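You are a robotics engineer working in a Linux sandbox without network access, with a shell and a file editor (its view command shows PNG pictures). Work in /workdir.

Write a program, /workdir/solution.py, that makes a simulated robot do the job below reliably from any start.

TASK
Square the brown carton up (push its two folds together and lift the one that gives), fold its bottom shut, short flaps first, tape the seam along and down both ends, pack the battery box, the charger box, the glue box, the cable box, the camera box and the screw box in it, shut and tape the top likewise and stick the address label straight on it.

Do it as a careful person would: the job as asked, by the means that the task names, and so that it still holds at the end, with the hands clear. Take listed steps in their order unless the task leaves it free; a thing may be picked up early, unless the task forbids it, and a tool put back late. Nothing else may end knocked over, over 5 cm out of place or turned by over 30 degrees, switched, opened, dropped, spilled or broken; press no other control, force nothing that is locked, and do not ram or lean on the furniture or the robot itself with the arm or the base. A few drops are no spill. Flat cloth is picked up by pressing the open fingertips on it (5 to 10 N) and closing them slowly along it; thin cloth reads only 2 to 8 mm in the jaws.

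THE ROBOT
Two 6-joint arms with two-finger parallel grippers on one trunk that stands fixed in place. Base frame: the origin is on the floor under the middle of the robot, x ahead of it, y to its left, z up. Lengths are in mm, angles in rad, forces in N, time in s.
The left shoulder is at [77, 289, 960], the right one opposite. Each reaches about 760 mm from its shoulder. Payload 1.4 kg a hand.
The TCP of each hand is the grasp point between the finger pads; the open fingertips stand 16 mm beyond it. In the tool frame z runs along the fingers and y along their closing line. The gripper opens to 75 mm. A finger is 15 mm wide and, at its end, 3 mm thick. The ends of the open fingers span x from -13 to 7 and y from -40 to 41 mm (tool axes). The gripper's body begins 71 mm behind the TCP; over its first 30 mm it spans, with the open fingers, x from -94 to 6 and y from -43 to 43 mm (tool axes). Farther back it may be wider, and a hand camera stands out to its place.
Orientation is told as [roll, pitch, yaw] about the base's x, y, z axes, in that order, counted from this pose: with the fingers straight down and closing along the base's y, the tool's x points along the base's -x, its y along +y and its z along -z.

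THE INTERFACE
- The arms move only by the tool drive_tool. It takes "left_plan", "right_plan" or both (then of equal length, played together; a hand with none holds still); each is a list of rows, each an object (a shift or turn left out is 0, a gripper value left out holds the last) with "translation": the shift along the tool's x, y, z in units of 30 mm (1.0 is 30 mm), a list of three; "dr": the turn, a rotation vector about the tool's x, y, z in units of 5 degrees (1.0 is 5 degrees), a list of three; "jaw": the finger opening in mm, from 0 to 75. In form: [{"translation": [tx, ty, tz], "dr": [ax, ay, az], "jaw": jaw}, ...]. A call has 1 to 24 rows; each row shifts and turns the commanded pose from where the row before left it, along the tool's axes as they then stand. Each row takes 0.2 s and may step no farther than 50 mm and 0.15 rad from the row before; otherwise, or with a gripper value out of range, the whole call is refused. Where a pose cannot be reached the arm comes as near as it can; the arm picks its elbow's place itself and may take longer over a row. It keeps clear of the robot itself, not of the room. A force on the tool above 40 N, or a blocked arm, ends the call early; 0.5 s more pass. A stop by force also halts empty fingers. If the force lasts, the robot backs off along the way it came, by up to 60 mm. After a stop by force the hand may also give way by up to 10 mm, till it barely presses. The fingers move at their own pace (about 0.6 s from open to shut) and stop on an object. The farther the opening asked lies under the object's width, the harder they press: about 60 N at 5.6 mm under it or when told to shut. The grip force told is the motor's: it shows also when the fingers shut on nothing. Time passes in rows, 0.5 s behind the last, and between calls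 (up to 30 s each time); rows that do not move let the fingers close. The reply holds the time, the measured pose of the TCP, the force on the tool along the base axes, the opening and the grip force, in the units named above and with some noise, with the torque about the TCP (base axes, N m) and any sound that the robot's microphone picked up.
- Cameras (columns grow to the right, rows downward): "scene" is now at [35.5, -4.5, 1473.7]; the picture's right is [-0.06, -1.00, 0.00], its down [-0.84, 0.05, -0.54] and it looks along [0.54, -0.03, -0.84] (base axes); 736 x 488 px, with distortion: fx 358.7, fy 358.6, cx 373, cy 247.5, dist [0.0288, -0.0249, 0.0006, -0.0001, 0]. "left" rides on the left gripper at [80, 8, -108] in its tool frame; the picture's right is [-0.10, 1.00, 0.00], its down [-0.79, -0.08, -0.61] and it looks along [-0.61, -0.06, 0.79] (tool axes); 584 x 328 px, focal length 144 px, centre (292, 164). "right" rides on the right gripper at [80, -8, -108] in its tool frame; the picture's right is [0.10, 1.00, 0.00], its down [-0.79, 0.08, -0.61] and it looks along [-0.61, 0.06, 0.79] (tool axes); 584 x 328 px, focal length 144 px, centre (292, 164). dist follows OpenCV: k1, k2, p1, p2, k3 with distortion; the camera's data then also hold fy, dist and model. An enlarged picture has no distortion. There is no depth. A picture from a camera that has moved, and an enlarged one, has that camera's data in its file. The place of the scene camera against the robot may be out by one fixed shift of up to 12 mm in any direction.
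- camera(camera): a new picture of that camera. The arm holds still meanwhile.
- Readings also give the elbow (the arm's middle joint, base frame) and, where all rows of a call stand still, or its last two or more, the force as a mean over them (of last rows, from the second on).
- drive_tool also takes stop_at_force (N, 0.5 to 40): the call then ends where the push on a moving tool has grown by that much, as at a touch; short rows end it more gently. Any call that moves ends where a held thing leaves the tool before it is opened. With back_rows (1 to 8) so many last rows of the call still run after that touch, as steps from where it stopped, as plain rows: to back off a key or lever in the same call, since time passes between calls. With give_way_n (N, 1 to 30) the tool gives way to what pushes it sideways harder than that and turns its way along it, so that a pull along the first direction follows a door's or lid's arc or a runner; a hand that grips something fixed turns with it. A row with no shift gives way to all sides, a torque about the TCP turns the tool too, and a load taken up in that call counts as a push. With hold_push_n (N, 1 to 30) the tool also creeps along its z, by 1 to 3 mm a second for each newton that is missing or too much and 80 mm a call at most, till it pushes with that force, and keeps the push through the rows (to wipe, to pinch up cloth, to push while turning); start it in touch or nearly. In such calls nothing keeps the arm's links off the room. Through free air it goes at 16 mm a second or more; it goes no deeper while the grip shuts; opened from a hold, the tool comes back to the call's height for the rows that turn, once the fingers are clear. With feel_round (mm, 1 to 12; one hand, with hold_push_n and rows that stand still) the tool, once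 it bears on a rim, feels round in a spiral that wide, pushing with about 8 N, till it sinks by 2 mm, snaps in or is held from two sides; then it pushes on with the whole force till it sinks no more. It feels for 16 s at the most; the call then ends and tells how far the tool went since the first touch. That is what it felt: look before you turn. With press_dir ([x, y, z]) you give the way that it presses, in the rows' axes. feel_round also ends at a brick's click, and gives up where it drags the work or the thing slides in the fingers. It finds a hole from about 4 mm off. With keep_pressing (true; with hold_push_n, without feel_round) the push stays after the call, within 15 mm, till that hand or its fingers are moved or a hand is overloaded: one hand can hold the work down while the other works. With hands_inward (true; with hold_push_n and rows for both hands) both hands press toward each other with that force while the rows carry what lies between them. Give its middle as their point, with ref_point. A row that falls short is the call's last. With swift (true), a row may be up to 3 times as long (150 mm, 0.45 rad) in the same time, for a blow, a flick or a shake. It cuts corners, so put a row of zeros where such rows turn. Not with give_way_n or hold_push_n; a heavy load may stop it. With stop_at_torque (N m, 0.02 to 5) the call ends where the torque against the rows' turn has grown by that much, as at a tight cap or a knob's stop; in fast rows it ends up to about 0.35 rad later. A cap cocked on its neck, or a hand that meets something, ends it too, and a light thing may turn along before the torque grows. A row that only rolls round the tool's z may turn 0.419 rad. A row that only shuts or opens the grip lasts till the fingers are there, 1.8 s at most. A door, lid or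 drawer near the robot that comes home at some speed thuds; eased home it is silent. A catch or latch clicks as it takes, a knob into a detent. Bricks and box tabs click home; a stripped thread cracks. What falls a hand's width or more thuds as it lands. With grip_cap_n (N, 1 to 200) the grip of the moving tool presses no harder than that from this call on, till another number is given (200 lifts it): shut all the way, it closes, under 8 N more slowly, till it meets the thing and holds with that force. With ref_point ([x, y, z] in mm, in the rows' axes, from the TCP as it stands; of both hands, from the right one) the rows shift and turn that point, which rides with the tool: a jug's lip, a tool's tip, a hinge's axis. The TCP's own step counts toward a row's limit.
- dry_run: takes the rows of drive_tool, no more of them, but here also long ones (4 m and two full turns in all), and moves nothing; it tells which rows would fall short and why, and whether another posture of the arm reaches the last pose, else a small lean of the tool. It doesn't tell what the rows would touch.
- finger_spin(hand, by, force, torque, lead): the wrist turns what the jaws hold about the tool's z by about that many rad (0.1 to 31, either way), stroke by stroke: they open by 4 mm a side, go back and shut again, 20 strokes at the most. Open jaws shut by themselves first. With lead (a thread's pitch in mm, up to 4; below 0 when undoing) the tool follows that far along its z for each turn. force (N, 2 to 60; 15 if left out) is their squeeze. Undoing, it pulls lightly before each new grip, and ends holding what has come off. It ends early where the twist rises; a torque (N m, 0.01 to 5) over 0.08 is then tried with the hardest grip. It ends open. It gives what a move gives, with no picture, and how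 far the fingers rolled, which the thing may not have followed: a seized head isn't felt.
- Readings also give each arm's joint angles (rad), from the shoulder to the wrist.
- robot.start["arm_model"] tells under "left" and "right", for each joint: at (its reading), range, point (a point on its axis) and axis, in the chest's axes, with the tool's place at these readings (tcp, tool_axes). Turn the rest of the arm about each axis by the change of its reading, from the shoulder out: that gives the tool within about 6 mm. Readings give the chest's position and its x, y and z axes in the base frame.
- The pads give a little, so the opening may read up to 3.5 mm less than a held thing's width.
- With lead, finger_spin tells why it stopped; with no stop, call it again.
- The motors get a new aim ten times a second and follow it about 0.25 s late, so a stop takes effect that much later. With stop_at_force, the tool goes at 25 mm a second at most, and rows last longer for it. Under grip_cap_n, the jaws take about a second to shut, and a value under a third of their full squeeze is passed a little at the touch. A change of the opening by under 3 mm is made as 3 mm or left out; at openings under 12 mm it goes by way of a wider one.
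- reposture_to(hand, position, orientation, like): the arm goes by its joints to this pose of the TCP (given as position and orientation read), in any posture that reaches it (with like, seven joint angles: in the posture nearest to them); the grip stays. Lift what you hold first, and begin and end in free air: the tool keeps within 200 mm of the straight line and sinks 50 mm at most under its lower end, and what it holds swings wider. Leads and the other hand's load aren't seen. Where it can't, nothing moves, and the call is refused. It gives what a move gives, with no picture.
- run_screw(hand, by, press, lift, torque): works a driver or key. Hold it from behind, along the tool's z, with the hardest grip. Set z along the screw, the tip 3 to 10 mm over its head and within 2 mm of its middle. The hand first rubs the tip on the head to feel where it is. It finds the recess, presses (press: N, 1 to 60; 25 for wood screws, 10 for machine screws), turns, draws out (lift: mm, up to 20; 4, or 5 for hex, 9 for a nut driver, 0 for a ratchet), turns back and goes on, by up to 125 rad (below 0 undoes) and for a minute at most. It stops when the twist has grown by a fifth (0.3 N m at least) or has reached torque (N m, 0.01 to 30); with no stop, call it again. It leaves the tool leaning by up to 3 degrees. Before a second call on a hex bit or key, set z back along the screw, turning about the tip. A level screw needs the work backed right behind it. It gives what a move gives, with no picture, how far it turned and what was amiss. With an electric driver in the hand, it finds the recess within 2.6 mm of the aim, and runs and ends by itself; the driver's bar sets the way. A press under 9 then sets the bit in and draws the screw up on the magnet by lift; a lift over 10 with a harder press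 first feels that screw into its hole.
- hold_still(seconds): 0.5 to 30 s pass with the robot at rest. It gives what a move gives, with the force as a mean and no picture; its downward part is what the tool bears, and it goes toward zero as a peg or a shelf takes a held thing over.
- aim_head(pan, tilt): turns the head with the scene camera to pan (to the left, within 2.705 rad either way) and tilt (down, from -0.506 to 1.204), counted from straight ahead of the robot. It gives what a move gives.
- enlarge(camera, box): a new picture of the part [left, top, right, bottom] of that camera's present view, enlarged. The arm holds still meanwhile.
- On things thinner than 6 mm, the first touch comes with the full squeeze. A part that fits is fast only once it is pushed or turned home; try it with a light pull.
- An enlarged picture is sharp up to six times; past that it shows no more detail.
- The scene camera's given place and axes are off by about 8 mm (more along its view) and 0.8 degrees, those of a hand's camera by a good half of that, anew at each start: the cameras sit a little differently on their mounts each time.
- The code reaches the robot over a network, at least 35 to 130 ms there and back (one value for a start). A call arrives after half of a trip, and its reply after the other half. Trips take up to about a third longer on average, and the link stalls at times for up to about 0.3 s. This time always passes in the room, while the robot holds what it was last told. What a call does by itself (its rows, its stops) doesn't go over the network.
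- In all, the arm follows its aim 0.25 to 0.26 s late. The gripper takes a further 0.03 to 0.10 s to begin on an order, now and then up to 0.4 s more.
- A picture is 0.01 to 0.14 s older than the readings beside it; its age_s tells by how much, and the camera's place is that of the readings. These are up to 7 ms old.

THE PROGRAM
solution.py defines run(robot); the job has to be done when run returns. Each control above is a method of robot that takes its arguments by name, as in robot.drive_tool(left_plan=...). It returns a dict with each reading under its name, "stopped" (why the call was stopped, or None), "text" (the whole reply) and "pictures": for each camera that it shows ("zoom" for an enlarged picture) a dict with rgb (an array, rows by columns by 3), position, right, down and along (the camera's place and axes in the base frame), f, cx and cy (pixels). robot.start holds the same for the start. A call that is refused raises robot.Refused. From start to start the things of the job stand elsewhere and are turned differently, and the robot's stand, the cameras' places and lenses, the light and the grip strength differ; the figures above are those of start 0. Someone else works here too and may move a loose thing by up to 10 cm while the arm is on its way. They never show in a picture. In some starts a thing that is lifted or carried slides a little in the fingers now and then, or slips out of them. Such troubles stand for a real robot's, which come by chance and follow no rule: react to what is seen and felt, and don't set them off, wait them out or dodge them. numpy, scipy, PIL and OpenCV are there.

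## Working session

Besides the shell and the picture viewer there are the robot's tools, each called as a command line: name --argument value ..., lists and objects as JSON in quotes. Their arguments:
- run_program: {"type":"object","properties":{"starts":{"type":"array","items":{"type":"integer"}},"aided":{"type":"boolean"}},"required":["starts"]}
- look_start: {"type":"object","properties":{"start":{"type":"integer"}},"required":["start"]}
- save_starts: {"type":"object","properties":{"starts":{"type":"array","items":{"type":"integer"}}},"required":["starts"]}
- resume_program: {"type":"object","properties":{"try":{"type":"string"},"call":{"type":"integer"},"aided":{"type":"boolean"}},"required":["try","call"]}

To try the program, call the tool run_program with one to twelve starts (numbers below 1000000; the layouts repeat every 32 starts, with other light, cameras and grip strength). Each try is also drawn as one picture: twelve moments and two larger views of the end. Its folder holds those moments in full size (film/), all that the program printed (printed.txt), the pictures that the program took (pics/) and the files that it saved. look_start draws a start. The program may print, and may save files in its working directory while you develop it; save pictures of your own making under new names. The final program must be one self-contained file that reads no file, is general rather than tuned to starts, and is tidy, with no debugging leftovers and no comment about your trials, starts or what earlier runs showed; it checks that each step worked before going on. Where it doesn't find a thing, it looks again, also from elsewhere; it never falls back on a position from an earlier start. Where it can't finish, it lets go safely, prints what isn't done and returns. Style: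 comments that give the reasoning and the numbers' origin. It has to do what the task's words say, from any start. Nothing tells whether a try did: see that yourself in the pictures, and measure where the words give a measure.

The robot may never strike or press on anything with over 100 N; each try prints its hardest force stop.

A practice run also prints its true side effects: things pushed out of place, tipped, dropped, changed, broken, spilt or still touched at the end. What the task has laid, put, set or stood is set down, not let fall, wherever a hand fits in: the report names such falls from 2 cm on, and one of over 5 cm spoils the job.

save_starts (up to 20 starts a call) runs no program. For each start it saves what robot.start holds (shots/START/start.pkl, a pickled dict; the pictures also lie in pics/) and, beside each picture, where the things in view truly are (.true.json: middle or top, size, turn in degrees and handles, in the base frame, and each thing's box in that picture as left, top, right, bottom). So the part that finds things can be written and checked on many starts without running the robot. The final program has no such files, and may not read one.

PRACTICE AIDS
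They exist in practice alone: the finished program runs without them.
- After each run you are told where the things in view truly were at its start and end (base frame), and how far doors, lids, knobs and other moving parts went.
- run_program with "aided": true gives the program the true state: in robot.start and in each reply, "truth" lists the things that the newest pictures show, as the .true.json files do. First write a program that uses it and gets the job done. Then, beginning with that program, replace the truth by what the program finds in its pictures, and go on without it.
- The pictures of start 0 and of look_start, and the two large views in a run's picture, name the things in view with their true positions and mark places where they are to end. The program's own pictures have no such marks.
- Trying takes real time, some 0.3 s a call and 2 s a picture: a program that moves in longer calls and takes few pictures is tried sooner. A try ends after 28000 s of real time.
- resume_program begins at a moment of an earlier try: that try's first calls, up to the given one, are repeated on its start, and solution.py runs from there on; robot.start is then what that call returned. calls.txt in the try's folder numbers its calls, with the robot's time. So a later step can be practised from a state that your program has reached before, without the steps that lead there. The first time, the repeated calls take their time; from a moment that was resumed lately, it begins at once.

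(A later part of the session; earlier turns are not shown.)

View /workdir/tmp/t.png

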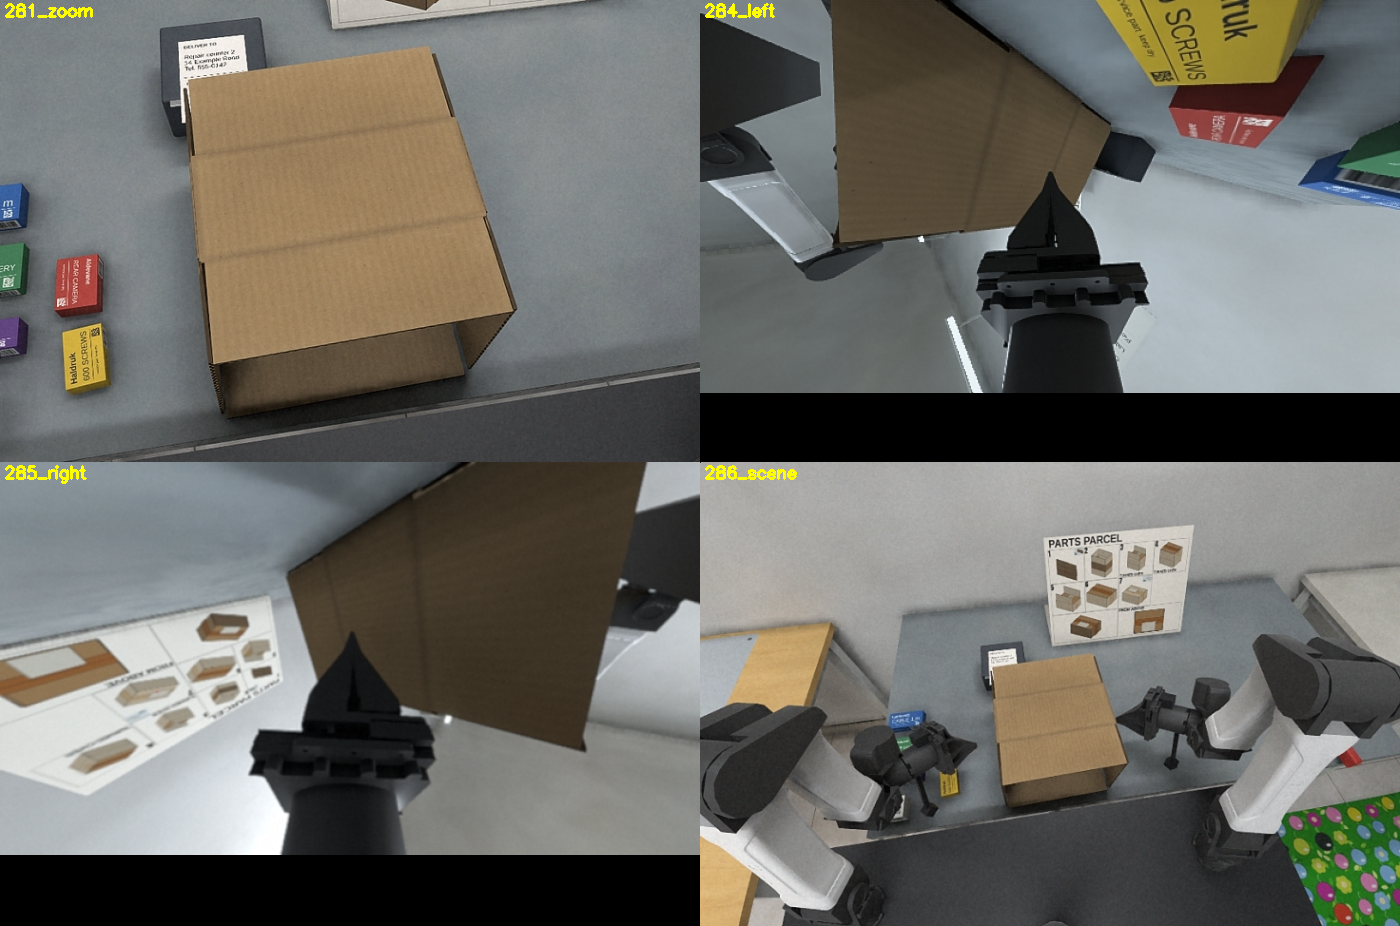

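```bash
cd /workdir && wc -l src/*.py && cat mk.sh && cat rs.sh
```

```text
   221 src/bot.py
   154 src/core.py
   109 src/dbg.py
   119 src/dev.py
    83 src/find.py
   725 src/job.py
   202 src/plan.py
   175 src/poses.py
    84 src/room.py
   241 src/scene.py
   212 src/see.py
   106 src/things.py
  2431 total
#!/bin/bash
# mk.sh [extra files]: build solution.py from src (+ dev extras)
cd /workdir; ./build.sh src/core.py src/bot.py src/things.py src/see.py src/find.py src/room.py src/poses.py src/scene.py src/plan.py src/job.py "$@"
#!/bin/bash
# rs.sh "RUN RUN.." "step name" [files]: build for resume_program at the start of that step of these runs (prints the call numbers)
cd /workdir; t=$1; s=$2; shift; shift
python3 - "$t" "$s" <<'P'
import pickle,base64,sys,glob
out=[]
for r in sys.argv[1].split():
  for d in sorted(glob.glob(f'/workdir/runs/{r}*')):
    found=[x for x in pickle.load(open(d+'/rec.pkl','rb'))['states'] if x[1]==sys.argv[2]]
    if not found: continue
    n,name,st=found[0]
    t=[float(l[1:l.index(']')].split()[1]) for l in open(d+'/log.txt') if '===== '+name in l][0]
    out.append((t,name,base64.b64encode(st)));print(d,'call',n,'t',t)
open('/workdir/tmp/old.py','w').write(f'OLDS={out!r}\n')
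P
./mk.sh src/dbg.py tmp/old.py "$@"
```

```bash
cd /workdir && cat src/job.py | sed -n 1,380p
```

```text
# ---------------------------------------------------------------- the job

class Job:
    def __init__(self, robot):
        self.robot, self.arms = robot, Arms(robot)
        self.scene = Scene(robot, self.arms)
        self.world, self.plan = self.scene.world, None
        self.held, self.packed, self.gun_home = {}, set(), None

    @property
    def carton(self):
        return self.world["carton"]

    @property
    def tipped(self):
        return round(self.carton[TIPPED])

    def expect(self, entries, values):
        """Note what a move should have done to the carton, so that the next look seeks it there."""
        state = self.carton.copy()
        state[entries] = values
        self.world["carton"] = state

    def flaps(self, short):
        """The entries of the state for the short or the long flaps that are uppermost."""
        return np.array([0, 2]) + (4 if self.tipped == 1 else 8) + (0 if short else 1)

    def check_carton(self, *others):
        """Look at the carton with the arms out of the way; one that holds the gun is aside already."""
        self.scene.rest(*(hand for hand in HANDS if hand == "left" or hand not in self.held))
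        self.scene.see_carton(*others)

    def confirm_carton(self):
        """Someone may have moved it while the hands were on their way."""
        before = self.carton
        if not self.scene.locate("carton", [self.scene.look_closer("carton")], (8, 8, 3), play=15) or distance(before, self.carton) > 12:
            raise Failed("the carton is not where it was")
        self.world["carton"] = before

    # ---- taking and putting

    def holds(self, hand):
        """Whether the hand still has its load; a lost one is forgotten."""
        if hand in self.held and self.held[hand][0] != "label" and self.arms.width(hand) < 10:
            print(f"the {self.held[hand][0]} has slipped out")
            self.forget(hand)
        return hand in self.held

    def forget(self, hand):
        arm = self.arms.arm[hand]
        arm.load, arm.point, arm.carried = (0.0, np.zeros(3)), TIP, EMPTY
        self.held.pop(hand, None)

    def note_grip(self, hand, name, grasp):
        arm, held = self.arms.arm[hand], inverse(grasp)
        self.held[hand] = name, grasp
        self.scene.on_table.discard(name)
        arm.carried = balls_of(name, held)
        if name == "gun":
            arm.load = GUN_WEIGHT, held[0] + held[1] @ GUN_BALANCE

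    def best_grasp(self, name, grasps):
        blocks = self.scene.blocks(name)
        return best_of(grasps, lambda grasp: self.plan.grasp_room(name, self.world[name], grasp, blocks))

    def take(self, name, grasp):
        """Pick a thing up. False if it has been moved, so that the grasp must be chosen anew."""
        arms, scene, hand = self.arms, self.scene, hand_for(name)
        planned, width = compose(frame_of(name, self.world[name]), grasp), width_in(name, grasp)
        jaw = best_of((width + 24, width + 14), lambda jaw: 2 * scene.room(hand, planned, scene.blocks(name), jaw=jaw))[0]
        scene.go(hand, shifted(planned, 55 * Z), jaw=min(jaw, 75))
        if not scene.locate_under(hand, name):
            scene.rest(hand)
            scene.find(name)
            return False
        pose = compose(frame_of(name, self.world[name]), grasp)
        if np.any(np.array(apart(pose, planned)) > (12, 8)):
            return False
        arms.line(hand, shifted(pose, 28 * Z), step=15)
        arms.settle(hand, tries=3)
        arms.line(hand, pose, step=8)
        arms.settle(hand, within=3, tries=1)
        # The fingers centre the thing between them; any other miss stays in the grasp.
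        miss = pose[1].T @ (arms.pose(hand)[0] - pose[0]) * (1, 0, 1)
        arms.grip(hand, 0, grip_cap_n=200 if name == "gun" else 40)
        if not 10 < arms.grip(hand, 0) < width + 8:
            arms.grip(hand, min(jaw, 75))
            arms.shift(hand, 55 * Z, step=15)
            raise Failed(f"the fingers did not close on the {name}")
        self.note_grip(hand, name, shifted(grasp, grasp[1] @ miss))
        arms.shift(hand, 55 * Z, step=12)
        return self.holds(hand)

    def set_down(self, hand, pose, opening):
        """From just above to 2 mm lower than the pose, so that the load stands before the fingers open."""
        self.arms.line(hand, shifted(pose, -2 * Z), step=4)
        if not self.holds(hand):
            raise Failed("the load was lost on the way")
        self.forget(hand)
        self.arms.grip(hand, min(self.arms.width(hand) + opening, 75), grip_cap_n=200)

    def put(self, hand, place):
        name, grasp = self.held[hand]
        pose = compose(frame_of(name, place), grasp)
        self.scene.go(hand, shifted(pose, 55 * Z))
        self.arms.line(hand, shifted(pose, 14 * Z), step=12)
        self.arms.settle(hand, within=2.5, tries=2)
        self.set_down(hand, pose, 16)
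        self.world[name] = np.array(place[:3])
        self.scene.on_table.add(name)
        self.arms.shift(hand, 55 * Z, step=15)
        self.scene.locate_under(hand, name)

    def draw_in(self, name):
        """A thing that is too far off to grasp is drawn toward the shoulder by a fingertip that presses on it."""
        arms, scene, hand, blocks = self.arms, self.scene, hand_for(name), self.scene.blocks(name)
        start, K = frame_of(name, self.world[name])
        top, force = (K @ ROLL + 24.5 * Z, 8.0) if name == "gun" else (BOXES[name][2] * Z, 4.5)
        facing = heading(start - vec(60, 300 * SIDE[hand], 0))

        def stops(length, aside, lean, roll):
            way = [start - t * length * turn(Z, facing + aside) @ X for t in (0, 0.33, 0.67, 1)]
            return way, [tip_at(point + top, leaning(facing, lean, 0, roll)) for point in way]

        def rating(option):
            way, poses = stops(*option)
            return min(*(gap(balls_of(name, (point, K)), blocks) / 8 for point in way[1:]), *(scene.room(hand, pose, blocks) for pose in poses))

        option, mark = best_of(itertools.product((100, 70, 45), (0, 25, -25, 50, -50), (40, 50, 58), (70, -70)), rating)
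        if mark < -0.3:
            raise Failed(f"the {name} lies out of reach")
        way, poses = stops(*option)
        scene.go(hand, shifted(poses[0], 40 * Z), jaw=0)
        arms.line(hand, shifted(poses[0], 12 * Z), step=12)
        arms.settle(hand, within=2.5, tries=2)
        arms.bear(hand, poses[0], -force * Z, step=4)
        arms.shift(hand, way[-1] - way[0], step=8)
        arms.shift(hand, 35 * Z, push=0 * Z, step=9)
        self.world[name] = np.r_[way[-1][:2], self.world[name][2]]
        if not scene.locate(name, [scene.look(hand)], (15, 15, 15)):
            scene.on_table.discard(name)

    def refind(self, name):
        """Seek a thing that is neither in a hand nor known to be on the table."""
        if name not in self.scene.on_table and not self.holds(hand_for(name)):
            self.scene.rest()
            self.scene.find(name)

    def park(self, name):
        """Move a box or the gun out of the way of the work, if possible to where it can be taken upright."""
        hand = hand_for(name)
        for _ in range(6):
            self.refind(name)
            if self.holds(hand):
                return self.put(hand, self.plan.parking(*self.held[hand])[0])
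            grasps, blocks = grasps_for(name), self.scene.blocks(name)
            marks = [min(self.plan.grasp_room(name, self.world[name], grasp, blocks), 0.6) for grasp in grasps]
            likely = [grasps[k] for k in np.argsort(np.negative(marks), kind="stable")[:4] if marks[k] > 0]
            if likely:
                self.take(name, best_of(likely, lambda grasp: 0.4 + self.plan.parking(name, grasp)[1])[0])
            else:
                self.draw_in(name)
        raise Failed(f"the {name} could not be picked up")

    def fetch(self, name):
        """Take a box or the gun with the upright grasp that its use needs."""
        for _ in range(5):
            self.refind(name)
            if self.holds(hand_for(name)):
                return
            grasp, mark = self.best_grasp(name, grasps_for(name, upright=True))
            if mark < 0.1:
                self.park(name)
            else:
                self.take(name, grasp)
        raise Failed(f"the {name} could not be picked up")

    # ---- getting ready

    def look_round(self):
        self.arms.start_afresh()
        self.scene.survey()
        self.plan, self.gun_home = Plan(self.scene), self.world["gun"].copy()

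    def make_room(self):
        """Things in the way go first, the leftmost before the others; then the boxes that cannot be taken upright."""
        for name, _ in list(self.held.values()):
            self.park(name)
        for limit, names in ((0, ("gun", *BOXES)), (0.6, BOXES)):
            for name in sorted(names, key=lambda name: -self.world[name][1]):
                self.refind(name)
                if self.plan.out_of_the_way(name, self.world[name]) < limit:
                    self.park(name)

    def see_flat(self):
        self.scene.rest()
        if not self.scene.locate("carton", [self.scene.look_closer("carton")], play=40):
            self.scene.find("carton")
            self.scene.turn_right_way_round(self.scene.look_closer("carton"))

    def slide_flat(self, end):
        """Two fingertips press on the flat carton, 4 N each, and take it along."""
        arms, start = self.arms, self.carton[:3]
        across, blocks = turn(Z, -(start[2] + wrap(end[2] - start[2]) / 2)) @ Y, self.scene.blocks("carton")

        def poses(hand, option):
            spot = vec(0, -HALF_WIDE, TABLE + 2 * CARD) + SIDE[hand] * option[0] * across
            way = [local(flat_between(start, end, t), *spot) for t in np.linspace(0, 1, 5)]
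            facing = heading(way[2] - vec(60, 300 * SIDE[hand], 0))
            return [tip_at(point, leaning(facing, option[1], 0, 60 * SIDE[hand])) for point in way]

        def rating(hand, option):
            return min(self.scene.room(hand, pose, blocks, (0, 0, -4)) for pose in poses(hand, option)[::2])

        spreads = (150, 110) if abs(across[1]) > 0.8 else (110,)
        ways = both(lambda hand: poses(hand, best_of(itertools.product(spreads, (15, 30, 45, 0, 55)), functools.partial(rating, hand))[0]))
        for hand in HANDS:
            self.scene.go(hand, shifted(ways[hand][0], 35 * Z), jaw=0)
        arms.together(lambda hand: shifted(ways[hand][0], 12 * Z), step=12)
        arms.together(lambda hand: ways[hand][0], lambda hand: -4 * Z, step=4)
        slip = both(lambda hand: (arms.spot(hand) - arms.spot(hand, ways[hand][0])) * (1, 1, 0))
        arms.follow(both(lambda hand: [shifted(pose, slip[hand]) for pose in ways[hand][1:]]), step=8)
        for _ in range(2):
            # Friction holds the soft arms back: they go on by what they lack.
            lack = both(lambda hand: (arms.spot(hand, ways[hand][-1]) + slip[hand] - arms.spot(hand)) * (1, 1, 0))
            arms.together(lambda hand: shifted(arms.goal(hand), 0.8 * lack[hand]), step=6)
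        arms.together(lambda hand: shifted(arms.goal(hand), -arms.lag(hand) * (1, 1, 0)))
        arms.together(lambda hand: shifted(arms.goal(hand), 35 * Z), lambda hand: 0 * Z, step=9)
        self.expect(slice(3), end)

    def lay_ready(self):
        """Drag the flat carton to the squaring place, 30 degrees at most at a time."""
        self.see_flat()
        stops = self.plan.drag_route(self.carton[:3]) if distance(self.carton, self.plan.squaring) > 12 else []
        for stop in stops:
            for _ in range(8):
                if distance(self.carton, stop) < (12 if stop is stops[-1] else 25):
                    break
                self.slide_flat(flat_between(self.carton, stop, 30 / max(30, abs(wrap(stop[2] - self.carton[2])))))
                self.see_flat()
            else:
                raise Failed("the flat carton does not follow the fingers")

    # ---- squaring up

    def hold_ledge(self):
        """The lower layer's flap juts 4 mm beyond the upper one's, with a gap between them: the left fingertip feels
        for the table, goes into that gap and holds the lower layer down."""
        arms, scene = self.arms, self.scene
        arms.arm["left"].point = TIP_CORNER
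        scene.go("left", ledge_pose(self.carton, -150, TABLE + 30), jaw=0, but=["carton"] if self.carton[WALLS] < 10 else ())
        if not scene.locate("carton", [scene.look("left")], (4, 4, 1), play=10):
            raise Failed("the carton is not where it was")
        place = self.carton[:3]
        arms.line("left", ledge_pose(place, -150, TABLE + 10), step=10)
        arms.settle("left")
        arms.line("left", ledge_pose(place, -150, TABLE - 5), step=4)
        table = arms.spot("left")[2]
        for ahead in (-146, -129):
            arms.line("left", ledge_pose(place, ahead, table + 6), step=4)
            arms.settle("left", within=1, tries=3)
        # Right in against the card before it presses, or it slips off the ledge; the carton yields by 4 mm.
        arms.line("left", ledge_pose(place, -125, table + 1), step=2)
        arms.line("left", arms.goal("left"), push=turn(Z, place[2]) @ LEDGE_PUSH, rows=4)
        self.expect(slice(2), local(place, 4, 0, 0)[:2])

    def raise_wall(self, place, angles, table, force=1.5):
        push = turn(Z, place[2]) @ vec(0, sin(angles[-1] + 30), cos(angles[-1])) * force
        self.arms.follow({"right": [lifting_pose(place, angle, table) for angle in angles]}, push={"right": push}, step=6)

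    def square_once(self):
        arms, scene, table = self.arms, self.scene, TABLE + 2.5
        self.hold_ledge()
        place, walls, K = self.carton[:3], self.carton[WALLS], turn(Z, self.carton[2])
        if walls < 25:
            beside = shifted(lifting_pose(place, 0), -K @ Y * 17)
            scene.go("right", shifted(beside, 30 * Z), jaw=0, but=["carton"])
            arms.line("right", shifted(beside, 10 * Z), step=10)
            arms.settle("right", within=2, tries=2)
            arms.line("right", shifted(beside, -3 * Z), push=-3 * Z, step=4)
            table = arms.spot("right")[2]
            # Slowly, or the fingertip sticks on the table and then jumps at the card.
            arms.line("right", tip_at(local(place, -35, -286, table), beside[1]), push=K @ vec(0, 4, -3), step=1.5)
            self.raise_wall(place, (3, 6, 10), table, 3)
            self.raise_wall(place, (15, 20, 30, 40), table)
            self.expect(WALLS, 38)
            if not scene.locate("carton", [scene.look_closer("carton")], (8, 8, 3, 10)) or self.carton[WALLS] < 20:
                self.raise_wall(place, (30, 20, 10, 3), table, 0)
                self.expect(WALLS, 2)
                raise Failed("the right fold did not give")
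            walls = 40
        else:
            walls = max(walls - 25, 20)
            scene.go("right", shifted(lifting_pose(place, walls), -K @ Y * 40), jaw=0, but=["carton"])
        # The creases spring back by a third, and less the longer they are held: so the walls go as far as they can.
        self.raise_wall(place, np.linspace(walls, 90, 6), table)
        self.raise_wall(place, (105, 120, 135, 148), table)
        arms.hold(8)
        self.raise_wall(place, (135, 120, 105, 90, 75, 60), table, 0)
        arms.shift("right", K @ vec(0, -50, 20))
        arms.line("left", arms.goal("left"), push=0 * Z, rows=3)
        arms.shift("left", K @ vec(-20, 0, 35), step=10)
        self.expect(WALLS, 88)

    def square_up(self):
        for _ in range(4):
            if self.carton[WALLS] < 25:
                self.expect(WALLS, 2)
                self.lay_ready()
            self.square_once()
            self.arms.arm["left"].point = TIP
            self.check_carton(*(np.r_[self.carton[:3], walls, self.carton[4:]] for walls in (55, 5)))
            if self.carton[WALLS] > 85:
                self.plan.keep_out = self.plan.keep_out_when_square
                return
        raise Failed("the walls spring back")

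    # ---- moving the carton

    def carry(self, way_from):
        """Both fingertips squeeze the end walls and take the carton through the stops that way_from gives."""
        arms, way = self.arms, way_from(self.carton)
        leans, mark = self.plan.pokes(way, self.scene.blocks("carton"))
        if mark < -0.6:
            raise Failed("the hands cannot get at the carton's ends")

        def go(stop, off=0.0, squeeze=0.0, effort=lambda hand: 0, **options):
            arms.together(lambda hand: poke_pose(hand, stop, leans[hand], off),
                          lambda hand: turn(Z, stop[1]) @ Y * -SIDE[hand] * squeeze + effort(hand), **options)

        def share(last, stop, hand):
            """Each hand bears half the weight in the air, and half the friction, a third of that, on the table."""
            half = (CARTON_WEIGHT + BOX_WEIGHT * len(self.packed)) / 2
            if way[1][0][2] > way[0][0][2] + 1:
                return half * Z * (stop is not way[-1])
            return half / 3 * unit(poke_pose(hand, stop, leans[hand])[0] - poke_pose(hand, last, leans[hand])[0])

        for hand in HANDS:
            self.scene.go(hand, poke_pose(hand, way[0], leans[hand], 40), jaw=0)
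        if not self.scene.locate("carton", [self.scene.look(hand) for hand in HANDS], (8, 8, 3, 3), play=15):
            self.confirm_carton()
        way = way_from(self.carton)
        go(way[0], 17)
        arms.settle(*HANDS, within=2, tries=2)
        go(way[0], 2, step=5)
        go(way[0], squeeze=squeeze_for(way), rows=4)
        if abs(np.linalg.norm(arms.spot("left") - arms.spot("right")) - 2 * (HALF_LONG + CARD)) > 15:
            raise Failed("the fingertips are not on the end walls")
        for last, stop in zip(way, way[1:]):
            go(stop, squeeze=squeeze_for(way), effort=functools.partial(share, last, stop), step=10, swing=3)
        go(way[-1], rows=4)
        go(way[-1], 40, step=8)

    def move_to(self, place):
        for _ in range(3):
            if distance(self.carton, place) < 14:
                return
            self.carry(lambda start: moving_way(start, place, self.tipped))
            self.expect(slice(3), place)
            self.check_carton()
        raise Failed("the carton does not go where it should")

    def tip_till(self, tipped):
        self.check_carton()
        for _ in range(5):
            if self.tipped == tipped:
                return
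            self.move_to(self.plan.tipping)
            before = self.carton
            self.carry(lambda start: tipping_way(start, self.plan.tipping, self.tipped))
            self.expect([0, 1, 2, TIPPED], (*self.plan.tipping, self.tipped + 1))
            self.check_carton(before)
        raise Failed("the carton does not tip over")

    # ---- flaps

    def fold(self, pose_of, normal_of, angles, force, most):
        """Both fingertips follow their flaps. Each pushes the harder the more its flap lags, and also along the flap
```

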